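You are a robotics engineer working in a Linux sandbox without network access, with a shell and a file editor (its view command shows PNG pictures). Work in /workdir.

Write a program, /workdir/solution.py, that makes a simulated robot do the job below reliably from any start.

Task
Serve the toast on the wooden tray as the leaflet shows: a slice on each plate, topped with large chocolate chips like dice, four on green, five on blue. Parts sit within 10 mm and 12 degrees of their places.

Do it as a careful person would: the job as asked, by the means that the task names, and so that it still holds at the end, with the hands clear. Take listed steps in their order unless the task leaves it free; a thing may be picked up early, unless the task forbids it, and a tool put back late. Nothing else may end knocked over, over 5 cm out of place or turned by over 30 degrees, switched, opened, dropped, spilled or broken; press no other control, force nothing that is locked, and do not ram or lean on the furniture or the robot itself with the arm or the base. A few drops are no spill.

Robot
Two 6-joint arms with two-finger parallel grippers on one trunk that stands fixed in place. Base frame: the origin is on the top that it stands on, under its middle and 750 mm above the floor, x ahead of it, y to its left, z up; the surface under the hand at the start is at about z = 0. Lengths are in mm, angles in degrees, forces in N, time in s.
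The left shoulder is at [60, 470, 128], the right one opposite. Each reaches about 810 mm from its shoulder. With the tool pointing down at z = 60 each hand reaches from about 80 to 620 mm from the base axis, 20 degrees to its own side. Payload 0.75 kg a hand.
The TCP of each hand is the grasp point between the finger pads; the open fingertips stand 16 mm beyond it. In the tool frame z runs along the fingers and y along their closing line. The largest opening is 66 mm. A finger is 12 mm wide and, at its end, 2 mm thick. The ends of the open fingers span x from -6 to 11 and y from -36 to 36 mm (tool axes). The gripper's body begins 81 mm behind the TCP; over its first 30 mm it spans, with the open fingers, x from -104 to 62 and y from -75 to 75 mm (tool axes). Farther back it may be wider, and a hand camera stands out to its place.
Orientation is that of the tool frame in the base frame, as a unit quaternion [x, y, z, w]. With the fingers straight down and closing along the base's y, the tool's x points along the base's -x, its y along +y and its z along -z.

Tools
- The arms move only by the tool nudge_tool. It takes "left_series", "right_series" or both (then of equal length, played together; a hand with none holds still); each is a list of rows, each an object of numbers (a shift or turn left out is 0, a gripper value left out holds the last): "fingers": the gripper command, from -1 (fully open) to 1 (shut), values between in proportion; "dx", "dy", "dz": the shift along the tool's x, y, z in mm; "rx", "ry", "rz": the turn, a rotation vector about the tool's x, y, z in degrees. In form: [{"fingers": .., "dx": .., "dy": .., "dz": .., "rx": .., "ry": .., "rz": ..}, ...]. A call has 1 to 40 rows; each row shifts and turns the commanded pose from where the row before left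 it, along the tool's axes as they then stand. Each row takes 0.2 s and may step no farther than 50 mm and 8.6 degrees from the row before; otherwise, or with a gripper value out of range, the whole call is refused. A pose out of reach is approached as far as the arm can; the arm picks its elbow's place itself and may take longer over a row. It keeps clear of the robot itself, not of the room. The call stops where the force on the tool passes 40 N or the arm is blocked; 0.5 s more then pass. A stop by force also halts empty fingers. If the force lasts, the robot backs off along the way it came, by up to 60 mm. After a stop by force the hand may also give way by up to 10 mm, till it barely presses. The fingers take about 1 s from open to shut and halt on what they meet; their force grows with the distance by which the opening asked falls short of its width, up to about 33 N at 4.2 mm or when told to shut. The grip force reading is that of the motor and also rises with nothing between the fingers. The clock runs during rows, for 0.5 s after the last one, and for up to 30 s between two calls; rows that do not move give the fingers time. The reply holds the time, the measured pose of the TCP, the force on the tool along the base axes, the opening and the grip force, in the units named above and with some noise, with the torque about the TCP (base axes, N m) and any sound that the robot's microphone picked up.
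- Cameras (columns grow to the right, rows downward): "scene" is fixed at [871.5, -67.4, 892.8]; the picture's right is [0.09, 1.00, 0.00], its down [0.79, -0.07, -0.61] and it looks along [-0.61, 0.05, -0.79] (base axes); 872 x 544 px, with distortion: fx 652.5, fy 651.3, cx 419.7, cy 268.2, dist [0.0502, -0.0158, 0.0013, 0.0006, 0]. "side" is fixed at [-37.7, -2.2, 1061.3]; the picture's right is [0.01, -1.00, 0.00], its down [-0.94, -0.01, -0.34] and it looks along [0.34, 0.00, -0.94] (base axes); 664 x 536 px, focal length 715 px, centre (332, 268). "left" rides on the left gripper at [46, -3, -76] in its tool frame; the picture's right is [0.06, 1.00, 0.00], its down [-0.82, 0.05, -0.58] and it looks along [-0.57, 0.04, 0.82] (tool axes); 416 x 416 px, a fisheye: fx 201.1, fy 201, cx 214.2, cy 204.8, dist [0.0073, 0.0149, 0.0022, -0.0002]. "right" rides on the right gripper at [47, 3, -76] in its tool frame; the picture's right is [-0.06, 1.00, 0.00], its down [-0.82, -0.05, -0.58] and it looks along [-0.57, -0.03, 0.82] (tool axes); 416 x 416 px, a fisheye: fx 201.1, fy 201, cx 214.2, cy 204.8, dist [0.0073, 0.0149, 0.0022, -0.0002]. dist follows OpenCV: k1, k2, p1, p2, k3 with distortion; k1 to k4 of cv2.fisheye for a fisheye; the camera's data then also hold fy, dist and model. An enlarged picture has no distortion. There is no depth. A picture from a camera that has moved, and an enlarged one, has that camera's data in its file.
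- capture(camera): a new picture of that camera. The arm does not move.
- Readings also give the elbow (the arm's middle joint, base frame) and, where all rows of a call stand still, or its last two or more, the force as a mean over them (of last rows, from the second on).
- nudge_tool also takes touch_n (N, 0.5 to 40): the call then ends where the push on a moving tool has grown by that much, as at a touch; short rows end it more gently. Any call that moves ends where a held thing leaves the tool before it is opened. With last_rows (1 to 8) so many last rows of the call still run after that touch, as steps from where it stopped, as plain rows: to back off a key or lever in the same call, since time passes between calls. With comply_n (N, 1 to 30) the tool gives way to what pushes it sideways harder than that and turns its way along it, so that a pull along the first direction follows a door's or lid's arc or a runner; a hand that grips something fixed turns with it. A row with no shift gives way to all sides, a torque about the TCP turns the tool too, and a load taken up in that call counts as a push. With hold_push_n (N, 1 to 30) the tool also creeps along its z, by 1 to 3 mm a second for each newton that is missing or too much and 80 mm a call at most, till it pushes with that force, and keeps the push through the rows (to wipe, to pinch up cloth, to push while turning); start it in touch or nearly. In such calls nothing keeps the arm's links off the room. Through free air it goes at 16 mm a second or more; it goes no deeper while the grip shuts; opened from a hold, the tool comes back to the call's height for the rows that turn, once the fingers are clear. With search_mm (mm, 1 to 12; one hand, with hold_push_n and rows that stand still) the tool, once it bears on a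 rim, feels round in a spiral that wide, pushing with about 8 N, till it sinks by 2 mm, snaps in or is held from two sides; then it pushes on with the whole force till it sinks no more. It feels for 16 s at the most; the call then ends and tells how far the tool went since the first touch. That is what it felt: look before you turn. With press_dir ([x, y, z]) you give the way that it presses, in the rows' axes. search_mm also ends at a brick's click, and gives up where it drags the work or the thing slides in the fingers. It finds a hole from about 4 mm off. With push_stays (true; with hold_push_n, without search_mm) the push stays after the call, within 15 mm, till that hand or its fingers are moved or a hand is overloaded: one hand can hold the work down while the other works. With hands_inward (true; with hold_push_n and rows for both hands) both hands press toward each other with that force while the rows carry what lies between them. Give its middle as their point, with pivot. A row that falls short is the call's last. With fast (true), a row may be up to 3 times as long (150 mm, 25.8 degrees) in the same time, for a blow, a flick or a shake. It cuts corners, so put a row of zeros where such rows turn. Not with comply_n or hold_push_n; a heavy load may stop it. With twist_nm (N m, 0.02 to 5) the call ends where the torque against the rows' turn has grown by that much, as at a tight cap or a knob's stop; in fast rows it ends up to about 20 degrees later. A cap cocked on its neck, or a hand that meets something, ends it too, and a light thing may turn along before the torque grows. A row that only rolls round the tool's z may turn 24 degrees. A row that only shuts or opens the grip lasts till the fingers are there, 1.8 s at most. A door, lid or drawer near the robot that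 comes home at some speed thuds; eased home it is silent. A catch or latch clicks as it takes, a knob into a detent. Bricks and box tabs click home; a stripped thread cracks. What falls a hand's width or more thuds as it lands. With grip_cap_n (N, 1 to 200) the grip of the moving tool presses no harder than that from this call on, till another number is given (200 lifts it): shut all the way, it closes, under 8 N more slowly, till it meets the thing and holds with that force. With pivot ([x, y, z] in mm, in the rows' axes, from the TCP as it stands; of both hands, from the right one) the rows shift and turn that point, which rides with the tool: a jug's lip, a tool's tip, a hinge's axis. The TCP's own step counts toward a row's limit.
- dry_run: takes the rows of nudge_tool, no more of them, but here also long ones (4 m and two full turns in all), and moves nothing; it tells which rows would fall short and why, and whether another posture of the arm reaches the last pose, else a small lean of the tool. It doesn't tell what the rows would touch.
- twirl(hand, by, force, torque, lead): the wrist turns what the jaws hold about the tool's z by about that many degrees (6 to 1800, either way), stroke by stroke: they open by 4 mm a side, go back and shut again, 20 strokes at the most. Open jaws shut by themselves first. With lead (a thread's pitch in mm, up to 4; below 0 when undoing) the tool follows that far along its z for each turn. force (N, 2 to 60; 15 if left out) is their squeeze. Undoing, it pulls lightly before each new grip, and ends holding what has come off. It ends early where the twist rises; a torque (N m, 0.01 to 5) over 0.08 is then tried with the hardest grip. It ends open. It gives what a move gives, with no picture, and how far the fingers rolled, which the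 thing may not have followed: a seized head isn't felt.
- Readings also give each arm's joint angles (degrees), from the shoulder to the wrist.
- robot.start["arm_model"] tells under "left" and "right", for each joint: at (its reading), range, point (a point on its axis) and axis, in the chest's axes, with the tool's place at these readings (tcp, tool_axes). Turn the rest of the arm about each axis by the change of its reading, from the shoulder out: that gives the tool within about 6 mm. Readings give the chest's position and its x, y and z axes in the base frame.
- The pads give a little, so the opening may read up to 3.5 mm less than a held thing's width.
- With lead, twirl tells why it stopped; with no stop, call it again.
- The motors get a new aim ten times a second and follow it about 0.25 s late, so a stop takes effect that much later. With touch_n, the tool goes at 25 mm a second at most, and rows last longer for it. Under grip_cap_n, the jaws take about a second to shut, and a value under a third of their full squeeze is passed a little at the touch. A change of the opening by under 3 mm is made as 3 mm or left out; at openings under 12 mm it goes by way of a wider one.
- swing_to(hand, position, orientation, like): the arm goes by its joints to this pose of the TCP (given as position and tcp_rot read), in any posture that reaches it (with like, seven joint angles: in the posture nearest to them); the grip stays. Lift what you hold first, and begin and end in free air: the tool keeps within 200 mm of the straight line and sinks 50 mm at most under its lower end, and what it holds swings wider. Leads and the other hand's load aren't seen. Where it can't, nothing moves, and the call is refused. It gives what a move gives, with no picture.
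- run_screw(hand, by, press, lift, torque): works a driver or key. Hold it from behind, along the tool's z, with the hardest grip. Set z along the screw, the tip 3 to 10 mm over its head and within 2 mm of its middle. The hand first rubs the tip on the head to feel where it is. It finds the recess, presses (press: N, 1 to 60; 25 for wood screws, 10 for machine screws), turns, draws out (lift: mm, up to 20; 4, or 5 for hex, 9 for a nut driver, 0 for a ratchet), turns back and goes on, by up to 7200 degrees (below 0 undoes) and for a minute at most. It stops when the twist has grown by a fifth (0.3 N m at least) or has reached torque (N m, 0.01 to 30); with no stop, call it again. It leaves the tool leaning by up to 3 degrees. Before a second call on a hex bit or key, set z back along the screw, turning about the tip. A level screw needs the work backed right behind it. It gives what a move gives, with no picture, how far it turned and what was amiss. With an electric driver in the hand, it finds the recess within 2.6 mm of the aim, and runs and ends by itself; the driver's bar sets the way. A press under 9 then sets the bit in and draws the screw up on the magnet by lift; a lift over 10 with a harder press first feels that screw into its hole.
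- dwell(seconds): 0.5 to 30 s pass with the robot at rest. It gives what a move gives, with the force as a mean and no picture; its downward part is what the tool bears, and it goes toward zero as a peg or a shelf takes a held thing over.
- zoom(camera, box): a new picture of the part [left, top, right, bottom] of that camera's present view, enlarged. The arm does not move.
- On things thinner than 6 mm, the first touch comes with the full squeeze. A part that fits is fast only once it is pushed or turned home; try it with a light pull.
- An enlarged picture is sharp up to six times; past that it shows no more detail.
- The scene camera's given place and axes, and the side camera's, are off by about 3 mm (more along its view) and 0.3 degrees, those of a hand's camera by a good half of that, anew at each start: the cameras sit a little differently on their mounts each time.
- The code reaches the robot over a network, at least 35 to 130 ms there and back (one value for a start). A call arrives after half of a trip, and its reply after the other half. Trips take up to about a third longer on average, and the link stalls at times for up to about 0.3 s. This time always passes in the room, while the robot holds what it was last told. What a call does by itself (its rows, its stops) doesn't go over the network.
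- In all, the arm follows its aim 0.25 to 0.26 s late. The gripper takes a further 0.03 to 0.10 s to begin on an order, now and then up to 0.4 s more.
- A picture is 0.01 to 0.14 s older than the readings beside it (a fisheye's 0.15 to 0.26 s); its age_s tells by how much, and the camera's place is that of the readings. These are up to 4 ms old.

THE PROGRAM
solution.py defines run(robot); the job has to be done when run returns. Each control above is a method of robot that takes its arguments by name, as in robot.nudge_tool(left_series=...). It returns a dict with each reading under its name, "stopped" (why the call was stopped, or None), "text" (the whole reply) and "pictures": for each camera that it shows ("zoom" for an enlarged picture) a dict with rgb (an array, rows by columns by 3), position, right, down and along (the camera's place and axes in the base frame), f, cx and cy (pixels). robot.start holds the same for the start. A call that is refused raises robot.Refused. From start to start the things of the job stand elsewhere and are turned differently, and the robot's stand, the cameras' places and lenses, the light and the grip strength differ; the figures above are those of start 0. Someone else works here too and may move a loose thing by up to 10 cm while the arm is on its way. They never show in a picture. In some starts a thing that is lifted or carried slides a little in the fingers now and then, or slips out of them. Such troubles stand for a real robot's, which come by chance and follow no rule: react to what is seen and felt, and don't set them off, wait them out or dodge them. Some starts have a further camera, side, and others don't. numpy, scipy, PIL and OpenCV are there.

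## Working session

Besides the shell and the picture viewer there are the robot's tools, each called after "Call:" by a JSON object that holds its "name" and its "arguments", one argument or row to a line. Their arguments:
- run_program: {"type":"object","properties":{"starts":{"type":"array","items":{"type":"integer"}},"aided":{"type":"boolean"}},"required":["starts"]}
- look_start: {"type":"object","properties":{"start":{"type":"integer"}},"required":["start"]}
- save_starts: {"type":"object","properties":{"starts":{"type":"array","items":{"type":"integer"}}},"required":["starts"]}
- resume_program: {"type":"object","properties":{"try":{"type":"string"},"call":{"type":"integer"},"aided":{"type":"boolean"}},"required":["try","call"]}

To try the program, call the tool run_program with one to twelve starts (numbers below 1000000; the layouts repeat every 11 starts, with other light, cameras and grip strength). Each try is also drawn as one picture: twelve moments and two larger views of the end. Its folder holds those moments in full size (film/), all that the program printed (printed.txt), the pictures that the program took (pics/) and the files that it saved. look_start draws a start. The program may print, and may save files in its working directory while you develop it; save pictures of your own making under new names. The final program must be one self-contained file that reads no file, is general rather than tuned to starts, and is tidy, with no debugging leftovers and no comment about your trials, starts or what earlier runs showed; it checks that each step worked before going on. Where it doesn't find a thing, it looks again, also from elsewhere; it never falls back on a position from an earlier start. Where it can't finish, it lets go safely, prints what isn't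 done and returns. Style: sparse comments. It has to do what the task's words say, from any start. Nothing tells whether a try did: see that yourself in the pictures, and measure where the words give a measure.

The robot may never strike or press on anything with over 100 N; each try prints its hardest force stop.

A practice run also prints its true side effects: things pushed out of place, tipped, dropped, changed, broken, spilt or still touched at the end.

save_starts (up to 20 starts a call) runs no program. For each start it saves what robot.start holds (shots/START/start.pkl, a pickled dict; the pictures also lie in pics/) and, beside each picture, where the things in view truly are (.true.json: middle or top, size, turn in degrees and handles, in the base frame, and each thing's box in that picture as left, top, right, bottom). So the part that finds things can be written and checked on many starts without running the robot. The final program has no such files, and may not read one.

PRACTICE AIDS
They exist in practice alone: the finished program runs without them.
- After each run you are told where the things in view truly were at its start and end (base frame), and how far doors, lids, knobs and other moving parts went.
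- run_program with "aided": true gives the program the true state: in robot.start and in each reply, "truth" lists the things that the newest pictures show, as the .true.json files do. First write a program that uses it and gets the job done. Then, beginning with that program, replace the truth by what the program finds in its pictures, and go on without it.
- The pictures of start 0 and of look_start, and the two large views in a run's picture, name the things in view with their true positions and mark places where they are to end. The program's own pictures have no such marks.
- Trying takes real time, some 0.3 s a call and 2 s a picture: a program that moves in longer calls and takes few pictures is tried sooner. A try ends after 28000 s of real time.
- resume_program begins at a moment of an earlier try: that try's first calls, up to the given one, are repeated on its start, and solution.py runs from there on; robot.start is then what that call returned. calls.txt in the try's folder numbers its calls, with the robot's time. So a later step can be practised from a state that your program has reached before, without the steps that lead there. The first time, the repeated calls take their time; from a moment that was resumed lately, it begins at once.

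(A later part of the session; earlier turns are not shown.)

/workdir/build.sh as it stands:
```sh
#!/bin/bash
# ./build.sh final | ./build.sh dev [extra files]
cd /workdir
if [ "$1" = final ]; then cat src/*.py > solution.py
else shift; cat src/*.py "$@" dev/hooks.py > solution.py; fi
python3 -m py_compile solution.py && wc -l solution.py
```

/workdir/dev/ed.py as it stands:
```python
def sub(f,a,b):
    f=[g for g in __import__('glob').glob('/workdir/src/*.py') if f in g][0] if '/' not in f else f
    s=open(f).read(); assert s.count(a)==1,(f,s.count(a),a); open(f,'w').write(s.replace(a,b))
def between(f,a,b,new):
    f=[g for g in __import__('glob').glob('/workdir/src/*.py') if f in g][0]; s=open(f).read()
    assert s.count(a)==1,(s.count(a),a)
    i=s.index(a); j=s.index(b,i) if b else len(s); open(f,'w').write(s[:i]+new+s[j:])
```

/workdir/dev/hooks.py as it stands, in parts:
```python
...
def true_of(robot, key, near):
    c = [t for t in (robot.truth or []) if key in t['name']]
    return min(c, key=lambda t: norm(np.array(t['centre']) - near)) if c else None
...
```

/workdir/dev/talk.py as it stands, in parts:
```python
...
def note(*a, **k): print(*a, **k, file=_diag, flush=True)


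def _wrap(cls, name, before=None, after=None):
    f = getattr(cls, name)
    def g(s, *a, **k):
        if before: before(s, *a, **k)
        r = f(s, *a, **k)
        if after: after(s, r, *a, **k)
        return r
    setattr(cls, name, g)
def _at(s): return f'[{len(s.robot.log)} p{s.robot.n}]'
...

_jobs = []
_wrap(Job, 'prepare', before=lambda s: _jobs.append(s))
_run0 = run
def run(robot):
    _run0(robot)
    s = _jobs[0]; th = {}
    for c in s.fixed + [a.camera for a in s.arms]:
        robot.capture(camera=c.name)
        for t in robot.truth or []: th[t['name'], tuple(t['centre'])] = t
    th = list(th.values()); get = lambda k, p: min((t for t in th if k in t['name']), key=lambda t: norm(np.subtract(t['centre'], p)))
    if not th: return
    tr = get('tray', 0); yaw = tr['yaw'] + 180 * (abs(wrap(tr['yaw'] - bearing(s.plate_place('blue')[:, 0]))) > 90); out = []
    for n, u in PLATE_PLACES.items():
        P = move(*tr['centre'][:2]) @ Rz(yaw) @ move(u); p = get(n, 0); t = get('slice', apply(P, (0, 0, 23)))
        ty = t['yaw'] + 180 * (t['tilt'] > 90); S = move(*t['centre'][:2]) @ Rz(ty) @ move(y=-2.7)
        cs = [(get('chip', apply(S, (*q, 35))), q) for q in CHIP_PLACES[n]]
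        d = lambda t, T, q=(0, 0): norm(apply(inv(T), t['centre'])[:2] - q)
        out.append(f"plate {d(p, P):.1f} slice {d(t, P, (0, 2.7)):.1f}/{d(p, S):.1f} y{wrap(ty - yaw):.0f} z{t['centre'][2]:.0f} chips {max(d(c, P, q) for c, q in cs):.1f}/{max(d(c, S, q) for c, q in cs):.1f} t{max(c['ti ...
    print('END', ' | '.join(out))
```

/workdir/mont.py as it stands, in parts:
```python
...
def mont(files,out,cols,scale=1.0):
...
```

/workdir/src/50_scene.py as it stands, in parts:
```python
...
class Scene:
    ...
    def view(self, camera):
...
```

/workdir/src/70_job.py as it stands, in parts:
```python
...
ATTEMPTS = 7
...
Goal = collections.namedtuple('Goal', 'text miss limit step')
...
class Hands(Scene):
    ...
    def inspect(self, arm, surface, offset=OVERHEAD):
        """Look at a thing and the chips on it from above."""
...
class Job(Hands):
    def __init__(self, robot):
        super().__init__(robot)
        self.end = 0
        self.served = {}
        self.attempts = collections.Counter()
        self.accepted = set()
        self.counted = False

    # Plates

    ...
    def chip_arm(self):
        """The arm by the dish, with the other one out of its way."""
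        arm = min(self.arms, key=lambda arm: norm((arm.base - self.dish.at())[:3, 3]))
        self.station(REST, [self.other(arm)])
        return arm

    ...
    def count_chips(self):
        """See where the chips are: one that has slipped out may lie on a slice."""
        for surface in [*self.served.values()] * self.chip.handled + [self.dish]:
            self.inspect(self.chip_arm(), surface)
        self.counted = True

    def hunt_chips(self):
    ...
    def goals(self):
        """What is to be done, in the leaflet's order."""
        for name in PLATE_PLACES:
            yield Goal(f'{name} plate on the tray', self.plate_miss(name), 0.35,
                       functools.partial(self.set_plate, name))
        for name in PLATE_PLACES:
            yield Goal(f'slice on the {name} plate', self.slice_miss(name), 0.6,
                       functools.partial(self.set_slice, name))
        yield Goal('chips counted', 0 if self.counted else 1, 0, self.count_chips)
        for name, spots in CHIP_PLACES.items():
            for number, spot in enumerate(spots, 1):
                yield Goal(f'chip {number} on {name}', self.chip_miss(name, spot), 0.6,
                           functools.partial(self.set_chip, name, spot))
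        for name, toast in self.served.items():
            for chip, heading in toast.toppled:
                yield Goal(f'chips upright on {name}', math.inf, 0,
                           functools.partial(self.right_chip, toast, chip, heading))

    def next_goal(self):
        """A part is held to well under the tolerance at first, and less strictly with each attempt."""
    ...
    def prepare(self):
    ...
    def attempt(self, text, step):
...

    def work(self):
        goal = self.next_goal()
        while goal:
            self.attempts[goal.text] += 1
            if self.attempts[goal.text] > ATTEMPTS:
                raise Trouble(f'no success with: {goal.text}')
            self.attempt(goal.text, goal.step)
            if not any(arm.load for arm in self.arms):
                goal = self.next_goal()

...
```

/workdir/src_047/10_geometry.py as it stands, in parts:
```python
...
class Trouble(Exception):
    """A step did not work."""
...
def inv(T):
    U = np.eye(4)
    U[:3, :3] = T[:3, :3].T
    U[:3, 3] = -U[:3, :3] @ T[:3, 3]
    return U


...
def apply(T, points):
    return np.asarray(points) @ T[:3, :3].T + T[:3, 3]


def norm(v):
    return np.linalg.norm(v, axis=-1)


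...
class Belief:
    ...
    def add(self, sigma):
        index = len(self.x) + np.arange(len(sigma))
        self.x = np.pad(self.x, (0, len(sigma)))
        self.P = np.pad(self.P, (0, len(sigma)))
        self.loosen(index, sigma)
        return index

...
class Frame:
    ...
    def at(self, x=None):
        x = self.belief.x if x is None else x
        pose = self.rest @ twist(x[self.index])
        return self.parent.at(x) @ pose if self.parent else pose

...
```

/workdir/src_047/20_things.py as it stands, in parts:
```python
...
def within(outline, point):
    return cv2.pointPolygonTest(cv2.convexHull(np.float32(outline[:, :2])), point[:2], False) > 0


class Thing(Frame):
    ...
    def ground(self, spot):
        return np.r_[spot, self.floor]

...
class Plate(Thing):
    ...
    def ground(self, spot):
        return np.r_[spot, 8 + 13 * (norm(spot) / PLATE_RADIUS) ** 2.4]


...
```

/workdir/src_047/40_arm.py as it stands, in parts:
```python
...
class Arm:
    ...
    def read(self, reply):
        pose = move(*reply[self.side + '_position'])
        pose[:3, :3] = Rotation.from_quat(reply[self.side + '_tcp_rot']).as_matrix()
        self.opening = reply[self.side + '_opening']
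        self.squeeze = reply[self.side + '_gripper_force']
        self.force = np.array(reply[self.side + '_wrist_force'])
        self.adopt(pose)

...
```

```bash
cd /workdir && cat > /tmp/e.py <<'EOF'
exec(open('/workdir/dev/ed.py').read())
sub('70_','''        self.counted = False

''','''
''')
sub('70_','''        self.counted = False
''','')
sub('70_','''        yield Goal('chips counted', 0 if self.counted else 1, 0, self.count_chips)
''','')
sub('70_','''        for surface in [*self.served.values()] * self.chip.handled + [self.dish]:
            self.inspect(self.chip_arm(), surface)
        self.counted = True
''','''        for surface in (*self.served.values(), self.dish):
            self.inspect(self.chip_arm(), surface)
''')
between('70_','    def work(self):','\n\ndef run(','''    def insist(self, text, step):
        if not any(self.attempt(text, step) for _ in range(3)):
            raise Trouble(f'no success with: {text}')

    def work(self):
        goal = self.next_goal()
        while goal:
            self.attempts[goal.text] += 1
            if self.attempts[goal.text] > ATTEMPTS:
                raise Trouble(f'no success with: {goal.text}')
            smooth = self.attempt(goal.text, goal.step)
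            if not any(arm.load for arm in self.arms):
                if self.chip.handled and not smooth:
                    self.insist('count of the chips', self.count_chips)
                goal = self.next_goal()

    def serve(self):
        self.prepare()
        while self.next_goal():
            self.work()
            self.insist('last check', self.check_slices)
''')
EOF
python3 /tmp/e.py
cat > /tmp/add.py <<'EOF'
s=open('/workdir/dev/talk.py').read()
s=s.replace('''_jobs = []
''','''_spots = []; _ds = dark_spots; _shade = [None]
def dark_spots(shade): _shade[0] = shade; return _ds(shade)
def _chips_in(s, r, view, surface):
    if 'JOB' in globals() or not s.robot.truth: return
    S = surface.at(); t = surface is not s.table and true_of(s.robot, surface.name, S[:3, 3])
    off = (apply(S, (0, 2.7 * isinstance(surface, Slice), 0)) - t['centre']) * [1, 1, 0] if t else 0
    true = [apply(inv(S), np.add(c['centre'], off)) for c in s.robot.truth if 'chip' in c['name']]
    true = [c for c in true if within(surface.hulls[0], c) and abs(c[2] - 5 - surface.ground(c[:2])[2]) < 7]
    extra = [c[:2].round().tolist() for c in r[0] if all(norm((c - u)[:2]) > 6 for u in true)]
    missed = [u[:2].round().tolist() for u in true if r[1](u) and all(norm((c - u)[:2]) > 6 for c in r[0])]
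    if extra or missed or len(r[0]) > len(true): note(_at(s), 'SPOTS', len(_spots), view.camera.name, surface.name, len(r[0]), 'extra', extra[:4], 'missed', missed)
    _spots.append(dict(name=surface.name, cam=view.camera.name, shade=np.float16(_shade[0]) if surface is not s.table else None, found=r[0], true=true, low=surface.hulls[0].min(0)[:2] - 12))
_wrap(Scene, 'chips_in', after=_chips_in)
_wrap(Job, 'attempt', after=lambda s, r, text, step: r or note(_at(s), 'TROUBLE', text))
_jobs = []
''').replace('''    s = _jobs[0]; th = {}
''','''    s = _jobs[0]; th = {}
    with open('spots.pkl', 'wb') as f: pickle.dump(_spots, f)
''')
open('/workdir/dev/talk.py','w').write(s)
EOF
python3 /tmp/add.py; sed -i 's/^DROP = .*/DROP = {Plate: (0, 45), Slice: (0, 45), Chip: (3, 45)}/' dev/xslip.py; ./build.sh dev dev/talk.py dev/xslip.py; cat dev/m1.py
```

```text
2108 solution.py
exec(open('/workdir/dev/mock.py').read())
def _chips(s,view,surface):
    if surface is s.dish and not hasattr(s,'filled'):
        s.filled=1; surface.chips=[np.r_[47*np.cos(a),47*np.sin(a),4.2] for a in np.arange(7)*2*np.pi/7]+[np.r_[17,0,4.2],np.r_[-17,0,4.2]]
    if isinstance(surface,Slice) and s.chip.rest[2,3]>5 and not s.chip.held():
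        p=apply(inv(surface.at())@s.chip.rest,TIP); p[2]=6; surface.chips.append(p)
Scene.chips_in=lambda s,v,t:([],None); Scene.sight_chips=_chips; Scene.sight_fingers=lambda s,v:None; Scene.view=lambda s,c:None; Hands.survey=lambda s:None
_c=Hands.carry
def carry(s,arm,places):
    r=_c(s,arm,places); p=[o for o in places if o.terms is r][0]
    print(f'{arm.side[0]}:{arm.load.name[:5]} {p.ease:.2f}', r if isinstance(r,tuple) else f'{180-tilt(r):.0f}',end=' | '); return r
Hands.carry=carry
for n in (map(int,sys.argv[1:]) if sys.argv[1:] else range(11)):
    j=world(n); t0=time.time(); j.plates['green'].hues=[1]; j.plates['blue'].hues=[0]
    try: j.serve()
    except Trouble as e: print('FAIL',e)
    print(f'\n== {n} end {j.end} rows {j.left.rows+j.right.rows} {time.time()-t0:.1f}s')
```

Call:
{"name": "run_program", "arguments": {
  "starts": [43,45,46,47,48,49],
  "aided": true
}}

```text
start 43: the program ran to its end; ended at 1035 s after 586 calls; force stops 0; side effects: none; picture: runs/048_start43/film.png
truly, at the start (base frame, mm): wooden tray middle [266.0, -14.0, 9.0], turned 21.0 degrees; green plate middle [173.0, 266.0, 10.0], turned -68.0 degrees; toast slice middle [408.0, 273.0, 67.0], turned -107.0 degrees; large chocolate chip middle [487.0, -388.0, 10.0], turned -119.0 degrees; large chocolate chip middle [527.0, -382.0, 10.0], turned -72.0 degrees; large chocolate chip middle [548.0, -347.0, 10.0], turned -25.0 degrees; large chocolate chip middle [534.0, -309.0, 10.0], turned 22.0 degrees; blue plate middle [243.0, -429.0, 10.0], turned -146.0 degrees; toast slice middle [458.0, 258.0, 67.0], turned -107.0 degrees; large chocolate chip middle [495.0, -296.0, 10.0], turned 69.0 degrees; large chocolate chip middle [461.0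, -319.0, 10.0], turned 116.0 degrees; large chocolate chip middle [457.0, -360.0, 10.0], turned 163.0 degrees; large chocolate chip middle [507.0, -359.0, 10.0], turned -150.0 degrees; large chocolate chip middle [494.0, -328.0, 10.0], turned -103.0 degrees; wooden toast stand middle [433.0, 266.0, 28.0], turned -107.0 degrees; wide yellow dish middle [501.0, -343.0, 16.0], turned -119.0 degrees
truly, at the end (base frame, mm): wooden tray middle [266.0, -14.0, 9.0], turned 21.0 degrees; green plate middle [342.0, 17.0, 15.0], turned -76.0 degrees; toast slice middle [341.0, 12.0, 23.0], turned 22.0 degrees; large chocolate chip middle [156.0, -25.0, 35.0], turned -137.0 degrees; large chocolate chip middle [191.0, -44.0, 35.0], turned -12.0 degrees; large chocolate chip middle [180.0, -80.0, 35.0], turned 65.0 degrees; large chocolate chip middle [201.0, -6.0, 35.0], turned 56.0 degrees; blue plate middle [191.0, -42.0, 15.0], turned 85.0 degrees; toast slice middle [194.0, -47.0, 23.0], turned -159.0 degrees; large chocolate chip middle [309.0, 31.0, 35.0], turned 112.0 degrees; large chocolate chip middle [376.0, -2.0, 34.0], turned 148.0 degrees; large chocolate chip middle [329.0, -19.0, 35.0], turned -156.0 degrees; large chocolate chip middle [222.0, -62.0, 35.0], turned -91.0 degrees; large chocolate chip middle [354.0, 50.0, 35.0], turned -44.0 degrees; wooden toast stand middle [433.0, 266.0, 28.0], turned -107.0 degrees; wide yellow dish middle [502.0, -344.0, 16.0], turned -119.0 degrees
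DROP 168 chip [370.  -4.  48.] op 0.0 ([376.0, 23.0, 34.0], 1)
chip 1 on green: left; looking again
DROP 261 chip [ 487. -223.   63.] op 0.0 ([495.0, -297.0, 10.0], 0)
chip 3 on green: left; looking again
DROP 353 chip [ 530. -311.   56.] op 0.0 ([552.0, -327.0, 9.0], 130)
chip 1 on blue: left; looking again
The toast is served.
END plate 2.0 slice 1.7/3.2 y1 z23 chips 2.3/3.7 t1 | plate 1.2 slice 3.0/3.2 y0 z23 chips 3.9/6.7 t0
calls 586 pics 130 time 1034.2

start 45: the program ran to its end; ended at 1108 s after 615 calls; force stops 0; side effects: none; picture: runs/048_start45/film.png
truly, at the start (base frame, mm): wooden tray middle [281.0, 12.0, 9.0], turned 83.0 degrees; green plate middle [158.0, 305.0, 10.0], turned 86.0 degrees; toast slice middle [351.0, 328.0, 67.0], turned -94.0 degrees; large chocolate chip middle [567.0, -281.0, 10.0], turned -52.0 degrees; large chocolate chip middle [578.0, -242.0, 10.0], turned -5.0 degrees; large chocolate chip middle [553.0, -209.0, 10.0], turned 42.0 degrees; large chocolate chip middle [512.0, -208.0, 10.0], turned 89.0 degrees; blue plate middle [148.0, -307.0, 10.0], turned -19.0 degrees; toast slice middle [403.0, 325.0, 67.0], turned -94.0 degrees; large chocolate chip middle [486.0, -239.0, 10.0], turned 136.0 degrees; large chocolate chip middle [494.0, -279.0, 10.0], turned -177.0 degrees; large chocolate chip middle [530.0, -298.0, 10.0], turned -130.0 degrees; large chocolate chip middle [548.0, -251.0, 10.0], turned -83.0 degrees; large chocolate chip middle [514.0, -251.0, 10.0], turned -36.0 degrees; leaflet middle [569.0, 142.0, 133.0], turned -92.0 degrees; wide yellow dish middle [531.0, -251.0, 16.0], turned -52.0 degrees
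truly, at the end (base frame, mm): wooden tray middle [281.0, 12.0, 9.0], turned 83.0 degrees; green plate middle [291.0, 91.0, 15.0], turned 91.0 degrees; toast slice middle [275.0, -65.0, 23.0], turned -96.0 degrees; large chocolate chip middle [250.0, -43.0, 35.0], turned 7.0 degrees; large chocolate chip middle [300.0, -48.0, 35.0], turned 28.0 degrees; large chocolate chip middle [273.0, -66.0, 35.0], turned 88.0 degrees; large chocolate chip middle [247.0, -83.0, 35.0], turned 177.0 degrees; blue plate middle [271.0, -67.0, 15.0], turned -37.0 degrees; toast slice middle [296.0, 92.0, 23.0], turned -98.0 degrees; large chocolate chip middle [316.0, 67.0, 35.0], turned -177.0 degrees; large chocolate chip middle [270.0, 125.0, 35.0], turned -100.0 degrees; large chocolate chip middle [297.0, -95.0, 35.0], turned -86.0 degrees; large chocolate chip middle [262.0, 74.0, 35.0], turned -81.0 degrees; large chocolate chip middle [323.0, 115.0, 35.0], turned 40.0 degrees; wooden toast stand middle [375.0, 326.0, 28.0], turned -94.0 degrees; wide yellow dish middle [535.0, -254.0, 16.0], turned -52.0 degrees
DROP 164 chip [ 511. -210.   44.] op 0.0 ([506.0, -213.0, 10.0], 124)
chip 1 on green: left; looking again
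DROP 260 chip [ 505. -214.   50.] op 0.0 ([499.0, -215.0, 10.0], 127)
chip 3 on green: left; looking again
DROP 346 chip [ 497. -217.   50.] op 0.0 ([551.0, -209.0, 10.0], 0)
chip 1 on blue: left; looking again
chip 3 on blue: the chip is not where it was; looking again
chip 4 on blue: the fingers have come down on something; looking again
The toast is served.
END plate 1.4 slice 2.4/2.7 y-1 z23 chips 6.3/5.1 t0 | plate 1.4 slice 3.9/2.6 y1 z23 chips 8.2/5.4 t1
calls 615 pics 134 time 1107.0

start 46: the program ran to its end; ended at 904 s after 519 calls; force stops 0; side effects: none; picture: runs/048_start46/film.png
truly, at the start (base frame, mm): wooden tray middle [287.0, 28.0, 9.0], turned 177.0 degrees; green plate middle [172.0, 271.0, 10.0], turned -28.0 degrees; toast slice middle [374.0, 240.0, 67.0], turned -90.0 degrees; large chocolate chip middle [486.0, -421.0, 10.0], turned -115.0 degrees; large chocolate chip middle [526.0, -413.0, 10.0], turned -68.0 degrees; large chocolate chip middle [544.0, -376.0, 10.0], turned -21.0 degrees; large chocolate chip middle [527.0, -339.0, 10.0], turned 26.0 degrees; blue plate middle [150.0, -197.0, 10.0], turned 11.0 degrees; toast slice middle [426.0, 239.0, 67.0], turned -90.0 degrees; large chocolate chip middle [487.0, -329.0, 10.0], turned 73.0 degrees; large chocolate chip middle [455.0, -354.0, 10.0], turned 120.0 degrees; large chocolate chip middle [454.0, -395.0, 10.0], turned 167.0 degrees; large chocolate chip middle [504.0, -390.0, 10.0], turned -146.0 degrees; large chocolate chip middle [489.0, -360.0, 10.0], turned -99.0 degrees; wide yellow dish middle [497.0, -375.0, 16.0], turned -115.0 degrees; wooden toast stand middle [400.0, 239.0, 28.0], turned -90.0 degrees
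truly, at the end (base frame, mm): wooden tray middle [287.0, 28.0, 9.0], turned 177.0 degrees; green plate middle [205.0, 34.0, 15.0], turned 148.0 degrees; toast slice middle [202.0, 36.0, 23.0], turned 180.0 degrees; large chocolate chip middle [180.0, 60.0, 35.0], turned -53.0 degrees; large chocolate chip middle [342.0, -2.0, 35.0], turned -9.0 degrees; large chocolate chip middle [392.0, 51.0, 35.0], turned 70.0 degrees; large chocolate chip middle [342.0, 51.0, 35.0], turned 72.0 degrees; blue plate middle [364.0, 24.0, 15.0], turned -11.0 degrees; toast slice middle [366.0, 29.0, 23.0], turned -2.0 degrees; large chocolate chip middle [368.0, 24.0, 35.0], turned 119.0 degrees; large chocolate chip middle [178.0, 7.0, 35.0], turned -163.0 degrees; large chocolate chip middle [388.0, -2.0, 35.0], turned -122.0 degrees; large chocolate chip middle [226.0, 59.0, 34.0], turned -58.0 degrees; large chocolate chip middle [228.0, 6.0, 35.0], turned -36.0 degrees; wide yellow dish middle [502.0, -371.0, 16.0], turned -115.0 degrees; wooden toast stand middle [399.0, 239.0, 28.0], turned -91.0 degrees
DROP 179 chip [ 441. -237.   59.] op 0.0 ([441.0, -241.0, 6.0], 0)
chip 1 on green: left; looking again
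DROP 249 chip [226.  59.  42.] op 0.0 ([226.0, 59.0, 34.0], 1)
chip 2 on green: left; looking again
DROP 319 chip [226.   5.  31.] op 16.1 ([226.0, 5.0, 34.0], 1)
chip 4 on green: left; looking again
The toast is served.
END plate 2.1 slice 4.4/3.1 y3 z23 chips 5.6/2.0 t1 | plate 3.9 slice 3.3/3.0 y1 z23 chips 3.5/3.2 t0
calls 519 pics 117 time 903.3

start 47: the program ran to its end; ended at 1096 s after 648 calls; force stops 0; side effects: none; picture: runs/048_start47/film.png
truly, at the start (base frame, mm): wooden tray middle [260.0, -45.0, 9.0], turned 4.0 degrees; green plate middle [208.0, 301.0, 10.0], turned -27.0 degrees; toast slice middle [404.0, 253.0, 67.0], turned -122.0 degrees; large chocolate chip middle [477.0, -319.0, 10.0], turned -102.0 degrees; large chocolate chip middle [514.0, -302.0, 10.0], turned -55.0 degrees; large chocolate chip middle [524.0, -262.0, 10.0], turned -8.0 degrees; large chocolate chip middle [499.0, -229.0, 10.0], turned 39.0 degrees; blue plate middle [278.0, -294.0, 10.0], turned -94.0 degrees; toast slice middle [448.0, 225.0, 67.0], turned -122.0 degrees; large chocolate chip middle [459.0, -229.0, 10.0], turned 86.0 degrees; large chocolate chip middle [432.0, -260.0, 10.0], turned 133.0 degrees; large chocolate chip middle [441.0, -300.0, 10.0], turned 180.0 degrees; large chocolate chip middle [488.0, -284.0, 10.0], turned -133.0 degrees; large chocolate chip middle [467.0, -258.0, 10.0], turned -86.0 degrees; wide yellow dish middle [478.0, -271.0, 16.0], turned -102.0 degrees; wooden toast stand middle [426.0, 239.0, 28.0], turned -122.0 degrees
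truly, at the end (base frame, mm): wooden tray middle [260.0, -46.0, 9.0], turned 4.0 degrees; green plate middle [182.0, -51.0, 15.0], turned -11.0 degrees; toast slice middle [180.0, -48.0, 23.0], turned -174.0 degrees; large chocolate chip middle [341.0, -39.0, 35.0], turned -72.0 degrees; large chocolate chip middle [316.0, -13.0, 35.0], turned -11.0 degrees; large chocolate chip middle [365.0, -11.0, 35.0], turned 5.0 degrees; large chocolate chip middle [320.0, -67.0, 34.0], turned 68.0 degrees; blue plate middle [342.0, -40.0, 15.0], turned -82.0 degrees; toast slice middle [342.0, -33.0, 23.0], turned -178.0 degrees; large chocolate chip middle [153.0, -25.0, 35.0], turned 133.0 degrees; large chocolate chip middle [157.0, -80.0, 35.0], turned 177.0 degrees; large chocolate chip middle [370.0, -68.0, 35.0], turned 45.0 degrees; large chocolate chip middle [207.0, -75.0, 35.0], turned 65.0 degrees; large chocolate chip middle [200.0, -24.0, 35.0], turned -41.0 degrees; wide yellow dish middle [459.0, -281.0, 16.0], turned -103.0 degrees; wooden toast stand middle [425.0, 239.0, 28.0], turned -123.0 degrees
blue plate on the tray: the blue plate has moved; looking again
STOPPED 174 stopped in row 2 (left hand): the held thing left the tool; the commanded pose is now the measured one
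DROP 224 chip [ 487. -289.   48.] op 0.0 ([484.0, -263.0, 10.0], 0)
chip 1 on green: left; looking again
DROP 311 chip [ 445. -222.   56.] op 0.0 ([434.0, -234.0, 9.0], 128)
chip 3 on green: left; looking again
DROP 403 chip [ 429. -230.   61.] op 0.0 ([497.0, -228.0, 10.0], 0)
chip 1 on blue: left; looking again
chip 5 on blue: the fingers have come down on something; looking again
The toast is served.
END plate 2.9 slice 1.4/1.7 y2 z23 chips 2.7/3.0 t1 | plate 1.2 slice 4.9/4.3 y-2 z23 chips 4.1/6.8 t1
calls 648 pics 137 time 1096.1

start 48: the program ran to its end; ended at 1400 s after 853 calls; force stops 0; side effects: none; picture: runs/048_start48/film.png
truly, at the start (base frame, mm): wooden tray middle [273.0, -42.0, 9.0], turned -170.0 degrees; green plate middle [206.0, 325.0, 10.0], turned -108.0 degrees; toast slice middle [399.0, 173.0, 67.0], turned -104.0 degrees; large chocolate chip middle [471.0, -366.0, 10.0], turned -84.0 degrees; large chocolate chip middle [501.0, -338.0, 10.0], turned -37.0 degrees; large chocolate chip middle [498.0, -297.0, 10.0], turned 10.0 degrees; large chocolate chip middle [464.0, -274.0, 10.0], turned 57.0 degrees; blue plate middle [242.0, -360.0, 10.0], turned -67.0 degrees; toast slice middle [450.0, 161.0, 67.0], turned -104.0 degrees; large chocolate chip middle [425.0, -286.0, 10.0], turned 104.0 degrees; large chocolate chip middle [410.0, -324.0, 10.0], turned 151.0 degrees; large chocolate chip middle [431.0, -360.0, 10.0], turned -162.0 degrees; large chocolate chip middle [471.0, -330.0, 10.0], turned -115.0 degrees; large chocolate chip middle [442.0, -312.0, 10.0], turned -68.0 degrees; wide yellow dish middle [457.0, -321.0, 16.0], turned -84.0 degrees; wooden toast stand middle [424.0, 167.0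, 28.0], turned -104.0 degrees
truly, at the end (base frame, mm): wooden tray middle [274.0, -42.0, 9.0], turned -170.0 degrees; green plate middle [196.0, -58.0, 15.0], turned -90.0 degrees; toast slice middle [193.0, -53.0, 23.0], turned -171.0 degrees; large chocolate chip middle [335.0, -56.0, 34.0], turned -40.0 degrees; large chocolate chip middle [327.0, -4.0, 35.0], turned -8.0 degrees; large chocolate chip middle [169.0, -34.0, 35.0], turned 13.0 degrees; large chocolate chip middle [353.0, -24.0, 35.0], turned 81.0 degrees; blue plate middle [356.0, -29.0, 15.0], turned -75.0 degrees; toast slice middle [355.0, -19.0, 23.0], turned -169.0 degrees; large chocolate chip middle [384.0, -49.0, 34.0], turned 124.0 degrees; large chocolate chip middle [211.0, -26.0, 35.0], turned -151.0 degrees; large chocolate chip middle [217.0, -80.0, 35.0], turned -105.0 degrees; large chocolate chip middle [373.0, 7.0, 35.0], turned 85.0 degrees; large chocolate chip middle [173.0, -87.0, 35.0], turned -24.0 degrees; wide yellow dish middle [458.0, -314.0, 16.0], turned -84.0 degrees; wooden toast stand middle [424.0, 167.0, 28.0], turned -104.0 degrees
DROP 175 chip [163. -36.  62.] op 0.0 ([168.0, -33.0, 35.0], 1)
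chip 1 on green: left; looking again
DROP 262 chip [ 474. -332.   52.] op 0.0 ([488.0, -351.0, 9.0], 130)
chip 4 on green: left; looking again
chip 4 on green: the slice is not where it should be; looking again
chip 4 on green: the slice is not where it should be; looking again
chip 4 on green: the slice is not where it should be; looking again
SOUND 348 heard: thud
DROP 352 chip [221. -80. 143.] op 0.0 ([238.0, -78.0, 34.0], 1)
chip 4 on green: left; looking again
chip 1 on blue: the chip is not where it was; looking again
chip 1 on blue: the chip is not where it was; looking again
STOPPED 473 stopped in row 5 (right hand): the held thing left the tool; the commanded pose is now the measured one
chip 1 on blue: stopped in row 5 (right hand): the held thing left the tool; the commanded pose is now the measured one; looking again
chip 5 on blue: the fingers have come down on something; looking again
chip 5 on blue: the chip is not where it was; looking again
chip 5 on blue: the chip is not where it was; looking again
The toast is served.
END plate 2.6 slice 0.9/3.5 y-1 z23 chips 5.8/4.6 t1 | plate 2.5 slice 6.5/7.4 y1 z23 chips 4.2/5.4 t128
calls 853 pics 205 time 1399.9

start 49: the program ran to its end; ended at 1008 s after 585 calls; force stops 0; side effects: none; picture: runs/048_start49/film.png
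truly, at the start (base frame, mm): wooden tray middle [269.0, 9.0, 9.0], turned -15.0 degrees; green plate middle [179.0, 287.0, 10.0], turned -48.0 degrees; toast slice middle [413.0, 270.0, 67.0], turned -106.0 degrees; large chocolate chip middle [448.0, -435.0, 10.0], turned -90.0 degrees; large chocolate chip middle [481.0, -411.0, 10.0], turned -43.0 degrees; large chocolate chip middle [482.0, -370.0, 10.0], turned 4.0 degrees; large chocolate chip middle [451.0, -344.0, 10.0], turned 51.0 degrees; blue plate middle [166.0, -261.0, 10.0], turned 12.0 degrees; toast slice middle [463.0, 256.0, 67.0], turned -106.0 degrees; large chocolate chip middle [411.0, -351.0, 10.0], turned 98.0 degrees; large chocolate chip middle [392.0, -387.0, 10.0], turned 145.0 degrees; large chocolate chip middle [408.0, -424.0, 10.0], turned -168.0 degrees; large chocolate chip middle [452.0, -400.0, 10.0], turned -121.0 degrees; large chocolate chip middle [425.0, -379.0, 10.0], turned -74.0 degrees; wide yellow dish middle [439.0, -389.0, 16.0], turned -90.0 degrees; wooden toast stand middle [438.0, 263.0, 28.0], turned -106.0 degrees
truly, at the end (base frame, mm): wooden tray middle [269.0, 9.0, 9.0], turned -15.0 degrees; green plate middle [195.0, 26.0, 15.0], turned -52.0 degrees; toast slice middle [195.0, 26.0, 23.0], turned 164.0 degrees; large chocolate chip middle [318.0, -32.0, 34.0], turned -27.0 degrees; large chocolate chip middle [377.0, 6.0, 35.0], turned 33.0 degrees; large chocolate chip middle [347.0, -12.0, 35.0], turned 66.0 degrees; large chocolate chip middle [332.0, 21.0, 36.0], turned 67.0 degrees; blue plate middle [346.0, -18.0, 15.0], turned -18.0 degrees; toast slice middle [348.0, -9.0, 23.0], turned -17.0 degrees; large chocolate chip middle [362.0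, -47.0, 34.0], turned -106.0 degrees; large chocolate chip middle [161.0, 4.0, 35.0], turned -138.0 degrees; large chocolate chip middle [208.0, -6.0, 35.0], turned -103.0 degrees; large chocolate chip middle [224.0, 41.0, 34.0], turned -44.0 degrees; large chocolate chip middle [179.0, 55.0, 34.0], turned 15.0 degrees; wide yellow dish middle [430.0, -392.0, 16.0], turned -91.0 degrees; wooden toast stand middle [439.0, 263.0, 28.0], turned -106.0 degrees
DROP 195 chip [ 410. -285.   56.] op 0.0 ([428.0, -295.0, 5.0], 126)
chip 1 on green: left; looking again
DROP 264 chip [223.  51.  39.] op 0.0 ([222.0, 49.0, 33.0], 1)
chip 2 on green: left; looking again
DROP 332 chip [209.  -9.  51.] op 0.0 ([208.0, -7.0, 35.0], 1)
chip 4 on green: left; looking again
The toast is served.
END plate 5.8 slice 7.5/2.7 y-1 z23 chips 9.4/3.7 t1 | plate 6.2 slice 0.4/6.5 y-2 z23 chips 3.1/2.6 t1
calls 585 pics 136 time 1007.4
```

```bash
cd /workdir; cut -c1-210 runs/048_start48/diag.txt; echo; cut -c1-230 runs/048_start49/diag.txt | head -40
```

```text
[16 p10] refit blue plate 0.71->0.98
l op 5.8/24.0 -> 3.4/23.8 h-130 l45 open [-0.3 -2.9] T [ 1.6 -1.2] z5-24 y-99 t0 [49 p18] green [-0.6 -2.8  0. ] T [ 1.6 -1.2] z5-24 y-99 t0
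r op 4.8/23.7 -> 2.9/23.4 h120 l45 [78 p25] right misses ['tray']
open [1.1 2.2] T [-0.6  1.1] z5-24 y-88 t0 [82 p26] blue [ 0.1  1.7 -0.2] T [-1.8  0.2] z5-24 y-88 t0
l op 11.8/1.4 -> 11.8/1.1 h-114 l39 [111 p32] slice [0.4 3.6 1.4 0.5 1.2 0.1] T [-0.3  2.5] z16-30 y-180 t179
l op 11.8/1.6 -> 11.8/1.6 h-90 l37 [130 p37] side misses ['slice']
[140 p38] slice [-0.3  7.   2.2  1.   1.2 -1.9] T [-0.4  5.4] z16-30 y178 t179
[151 p40] slice [1.6 2.5 2.  1.  1.7 0.2] T [2.1 1.9] z16-30 y-180 t180
r op 16.3/5.4 -> 16.3/5.7 h-152 l0 [192 p50] TROUBLE chip 1 on green
r op 14.6/5.9 -> 14.6/6.1 h157 l0 [224 p56] chip m0.21 [-1.8  1.4] T [-1.9  1.7] z29-41 y-160 t1
[226 p57] SPOTS 10 right dish 5 extra [] missed [[-32.0, 34.0]]
r op 16.0/6.3 -> 16.1/5.4 h13 l0 [245 p59] chip m0.11 [-0.6  1.9] T [-1.1  1. ] z29-40 y-33 t1
[247 p60] SPOTS 12 right dish 5 extra [] missed [[14.0, -45.0]]
r op 15.2/4.5 [279 p67] TROUBLE chip 4 on green
r op 14.9/3.7 -> 14.9/4.1 h-44 l0 [303 p72] right misses ['slice']
[317 p76] right misses ['slice']
[317 p76] TROUBLE chip 4 on green
-> 14.9/4.0 h139 l0 [319 p77] right misses ['slice']
[332 p81] right misses ['slice']
[332 p81] TROUBLE chip 4 on green
-> 14.4/6.8 h-105 l0 [334 p82] right misses ['slice']
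[347 p86] right misses ['slice']
[347 p86] TROUBLE chip 4 on green
[368 p93] TROUBLE chip 4 on green
r op 15.5/5.1 -> 15.5/5.0 h90 l0 [393 p98] refit slice 0.64->0.93
[404 p99] chip m0.44 [-5.   0.1] T [-5.7 -0.5] z29-40 y-115 t1
[406 p100] SPOTS 22 right dish 2 extra [] missed [[-32.0, 33.0]]
[421 p104] TROUBLE chip 1 on blue
[433 p108] SPOTS 26 right dish 2 extra [] missed [[-32.0, 33.0]]
[448 p112] TROUBLE chip 1 on blue
r op 16.2/5.5 -> 16.2/5.3 h114 l1 [490 p121] TROUBLE chip 1 on blue
r op 15.8/6.3 -> 15.8/6.1 h-168 l0 [522 p127] chip m0.03 [1.5 1.4] T [1.5 1.7] z29-41 y74 t0
[524 p128] SPOTS 36 right dish 1 extra [] missed [[28.0, -34.0]]
r op 15.2/5.9 -> 15.2/5.6 h47 l0 [549 p130] chip m0.31 [ 2.5 -1.8] T [ 1.3 -1.7] z29-41 y-19 t0
r op 15.7/5.9 -> 15.7/5.7 h66 l12 [570 p133] chip m0.24 [-0.1 -0.7] T [0.5 1.1] z24-46 y75 t129
r op 16.2/5.5 -> 16.2/5.4 h148 l0 [591 p136] chip m0.10 [0.5 0.6] T [-0.9 -0.2] z29-40 y-51 t0
[600 p139] SPOTS 44 right slice 3 extra [] missed [[-1.0, -0.0]]
[626 p146] TROUBLE chip 5 on blue
[633 p148] SPOTS 49 right slice 3 extra [] missed [[-1.0, -1.0]]
r op 15.2/5.6 -> 15.2/5.6 h79 l0 [667 p155] chip m0.09 [2.4 3. ] T [1.7 2.7] z29-41 y70 t1
[676 p158] SPOTS 58 right slice 3 extra [] missed [[-2.0, -1.0]]
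[684 p161] SPOTS 61 right blue plate 0 extra [] missed [[3.0, -56.0]]
[699 p165] TROUBLE chip 5 on blue
[706 p167] SPOTS 63 right slice 3 extra [] missed [[-2.0, -1.0]]
r op 14.0/5.6 -> 14.0/6.1 h162 l0 [741 p174] chip m0.12 [0.6 2.1] T [0.6 1.9] z29-41 y70 t1
[758 p180] SPOTS 75 right blue plate 0 extra [] missed [[3.0, -57.0]]
[773 p184] TROUBLE chip 5 on blue
r op 14.2/4.8 -> 14.2/4.5 h-93 l0 [821 p195] chip m0.22 [2.6 0.3] T [2.1 1. ] z28-40 y114 t1
[830 p198] examine [] true []
[839 p201] examine [] true [(array([22., 23.]), 128)]

l op 5.5/33.2 -> 3.1/33.5 h-130 l44 [45 p17] left misses ['tray']
open [ 1.3 -2.2] T [ 3.6 -1.1] z5-24 y-36 t0 [49 p18] green [ 1.8 -1.9  0.2] T [ 3.6 -1.1] z5-24 y-36 t0
r op 5.8/32.8 -> 3.1/33.3 h130 l45 [69 p24] right misses ['rack']
open [4.9 3.6] T [4.5 5.3] z5-24 y0 t0 open [-0.2  0.9] T [0.5 1.1] z5-24 y-1 t0 [93 p27] blue [-0.3  1.3  0.6] T [0.5 1.1] z5-24 y-1 t0
l op 11.5/1.2 -> 11.5/1.8 h-108 l54 [129 p33] slice [0.5 3.  2.8 1.3 1.2 0.7] T [1.1 1.8] z16-30 y-179 t179
l op 11.5/1.7 -> 11.5/2.2 h-91 l52 [163 p39] slice [-0.5  8.1  3.9  1.8  0.9 -0.3] T [0.3 6.7] z16-30 y0 t1
[174 p41] slice [-2.   2.8  3.2  1.7  1.1 -3.4] T [-2.  -0.2] z16-31 y-3 t1
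r op 14.6/7.0 [212 p50] TROUBLE chip 1 on green
[219 p52] refit rack 0.55->0.84
r op 16.1/5.6 -> 16.1/5.9 h-91 l1 [244 p56] chip m0.24 [ 1.3 -0.8] T [ 0.7 -1.1] z30-41 y31 t1
r op 16.3/7.2 -> 16.3/7.7 h-91 l0 [279 p63] refit rack 0.66->0.81
[281 p65] TROUBLE chip 2 on green
[288 p67] refit rack 0.69->0.86
r op 14.9/4.8 -> 14.9/5.0 h5 l0 [313 p71] chip m0.26 [ 3.2 -4.5] T [ 2.  -5.8] z30-41 y-123 t1
r op 15.6/3.8 -> 15.4/3.7 h-9 l0 [347 p78] refit rack 0.67->0.81
[349 p80] TROUBLE chip 4 on green
r op 14.6/7.5 -> 14.6/7.8 h-108 l0 [380 p86] chip m0.21 [-2.9 -0.3] T [-1.4  0.6] z29-41 y80 t1
r op 16.3/3.8 -> 16.3/3.7 h-155 l0 [402 p89] chip m0.21 [-0.4 -0.7] T [-0.2  0.6] z30-41 y81 t1
r op 15.8/6.2 -> 15.8/6.1 h60 l11 [427 p92] chip m0.37 [-2.1 -3.3] T [-0.9 -2.2] z30-41 y47 t1
r op 14.9/7.3 -> 14.9/7.9 h-158 l1 [451 p95] refit rack 0.57->0.80
[451 p95] chip m0.13 [-0.6  1.7] T [-0.3  0.8] z29-40 y-13 t1
[472 p104] SPOTS 42 side tray 2 extra [[80.0, -89.0], [110.0, -74.0]] missed []
[472 p104] SPOTS 46 side table 5 extra [[156.0, -78.0], [207.0, -89.0], [325.0, -114.0], [416.0, 161.0]] missed [[428.0, -295.0]]
[472 p104] SPOTS 47 left table 0 extra [] missed [[428.0, -295.0]]
[472 p104] SPOTS 48 right table 0 extra [] missed [[428.0, -295.0]]
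[478 p108] SPOTS 62 side tray 2 extra [[80.0, -89.0], [110.0, -74.0]] missed []
[478 p108] SPOTS 66 side table 5 extra [[156.0, -78.0], [207.0, -89.0], [325.0, -114.0], [417.0, 157.0]] missed [[428.0, -295.0]]
[478 p108] SPOTS 67 left table 0 extra [] missed [[428.0, -295.0]]
[484 p112] SPOTS 82 side tray 2 extra [[80.0, -89.0], [110.0, -74.0]] missed []
[484 p112] SPOTS 84 right tray 1 extra [[-4.0, -25.0]] missed []
[484 p112] SPOTS 86 side table 5 extra [[156.0, -78.0], [207.0, -89.0], [325.0, -114.0], [-2.0, 270.0]] missed [[428.0, -295.0]]
r op 14.4/3.4 -> 13.9/5.9 h-1 l12 [509 p117] chip m0.17 [-3.4 -0.5] T [-3.1 -1.6] z21-47 y-52 t128
[518 p120] examine [] true []
[527 p123] examine [(array([ 24., -28.]), -123)] true [(array([ 24., -28.]), 128)]
r op 16.1/4.4 -> 16.1/4.7 h120 l47 [546 p125] refit rack 0.66->0.85
[553 p126] righted 1 [ 0.6 -2.3  0. ]
[562 p129] examine [] true []
[571 p132] refit rack 0.55->0.82
[571 p132] examine [] true []
```

```bash
cd /workdir && cat dev/replay.py | head -50; timeout 550 python3 dev/replay.py 048_start48 57 72 77 100 139 161 2>&1 | tail -5
```

```text
"""python3 dev/replay.py RUN [x-file] : re-run the program on a run's recorded replies"""
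exec(open('/workdir/dev/load.py').read())
class Replay:
    replay=True
    class Refused(Exception): pass
    def __init__(s,d):
        L=pickle.load(open(f'{d}/log.pkl','rb')); s.start=L['start']; s.log=L['log']; s.i=0
        s.files=sorted((f for f in glob.glob(f'{d}/pics/*.png') if '/000_' not in f),key=lambda f:int(f.split('/')[-1].split('_')[0])); k=0
        for name,kw,r in s.log:
            if isinstance(r,dict) and r['pictures']: r['file']=s.files[k] if k<len(s.files) else None; k+=1; r['pic']=k
    def __getattr__(s,name):
        def call(**kw):
            pic=name in('capture','zoom')
            if pic:
                while s.i<len(s.log) and s.log[s.i][0] not in('capture','zoom'):
                    if isinstance(s.log[s.i][2],dict):
                        for a in JOB[0].arms: a.read(s.log[s.i][2])
                    s.i+=1
            if s.i>=len(s.log): raise SystemExit('log ends')
            n,k,r=s.log[s.i]
            if not pic and n in('capture','zoom'): return dict(s.lastmove,stopped=None)
            s.i+=1
            if isinstance(r,tuple): raise s.Refused(*r)
            if pic:
                if k['camera']!=kw['camera']: raise SystemExit(f'diverged at {s.i}')
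                r=dict(r,pictures={c:dict(p,rgb=cv2.imread(r['file'])[...,::-1]) for c,p in r['pictures'].items()})
            else: s.lastmove=r
            return r
        return call
JOB=[]; IMS={}
_i=Scene.__init__
def _init(s,r): JOB.append(s); _i(s,r)
Scene.__init__=_init
_v=Scene.view; _last=[]
def flush(s):
    for n,v in _last:
        if not WANT or n in WANT: im=overlay(s,v); cv2.putText(im,str(n),(4,16),0,.55,(255,255,0),2); IMS[n]=im
    _last.clear()
def _view(s,c):
    v=_v(s,c); _last.append((s.robot.n,v)); return v
Scene.view=_view
_s=Arm.send
def _send(a,*p,**k): flush(JOB[0]); return _s(a,*p,**k)
Arm.send=_send
def parse(a): return [n for p in a.split(',') for n in (range(int(p.split('-')[0]),int(p.split('-')[-1])+1))]
if __name__=='__main__':
    WANT=parse(sys.argv[2])
    for f in sys.argv[3:]+['/workdir/dev/hooks.py']: exec(compile(open(f).read(),f,'exec'))
    try: run(Replay('/workdir/runs/'+sys.argv[1]))
    except SystemExit as e: print(e)
Traceback (most recent call last):
  File "/workdir/dev/replay.py", line 48, in <module>
    for f in sys.argv[3:]+['/workdir/dev/hooks.py']: exec(compile(open(f).read(),f,'exec'))
                                                                  ~~~~^^^
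FileNotFoundError: [Errno 2] No such file or directory: '72'
```

View /workdir/pics/m.png

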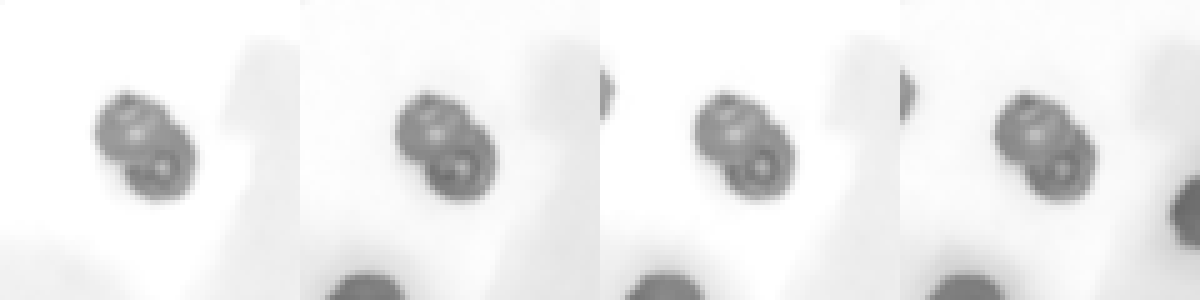

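```bash
cd /workdir && cat > dev/pics.py <<'EOF'
"""python3 dev/pics.py RUN n,n,n [cols] : pictures by their p-number"""
import sys,glob; sys.path.insert(0,'/workdir'); from mont import mont
F=sorted((f for f in glob.glob(f'/workdir/runs/{sys.argv[1]}/pics/*.png') if '/000_' not in f),key=lambda f:int(f.split('/')[-1].split('_')[0]))
mont([F[int(n)-1] for n in sys.argv[2].split(',')],'/workdir/pics/m.png',int((sys.argv[3:] or [3])[0]),float((sys.argv[4:] or [1])[0]))
EOF
python3 dev/pics.py 048_start48 57,72,77,100,139,161
```

```text
(no output)
```

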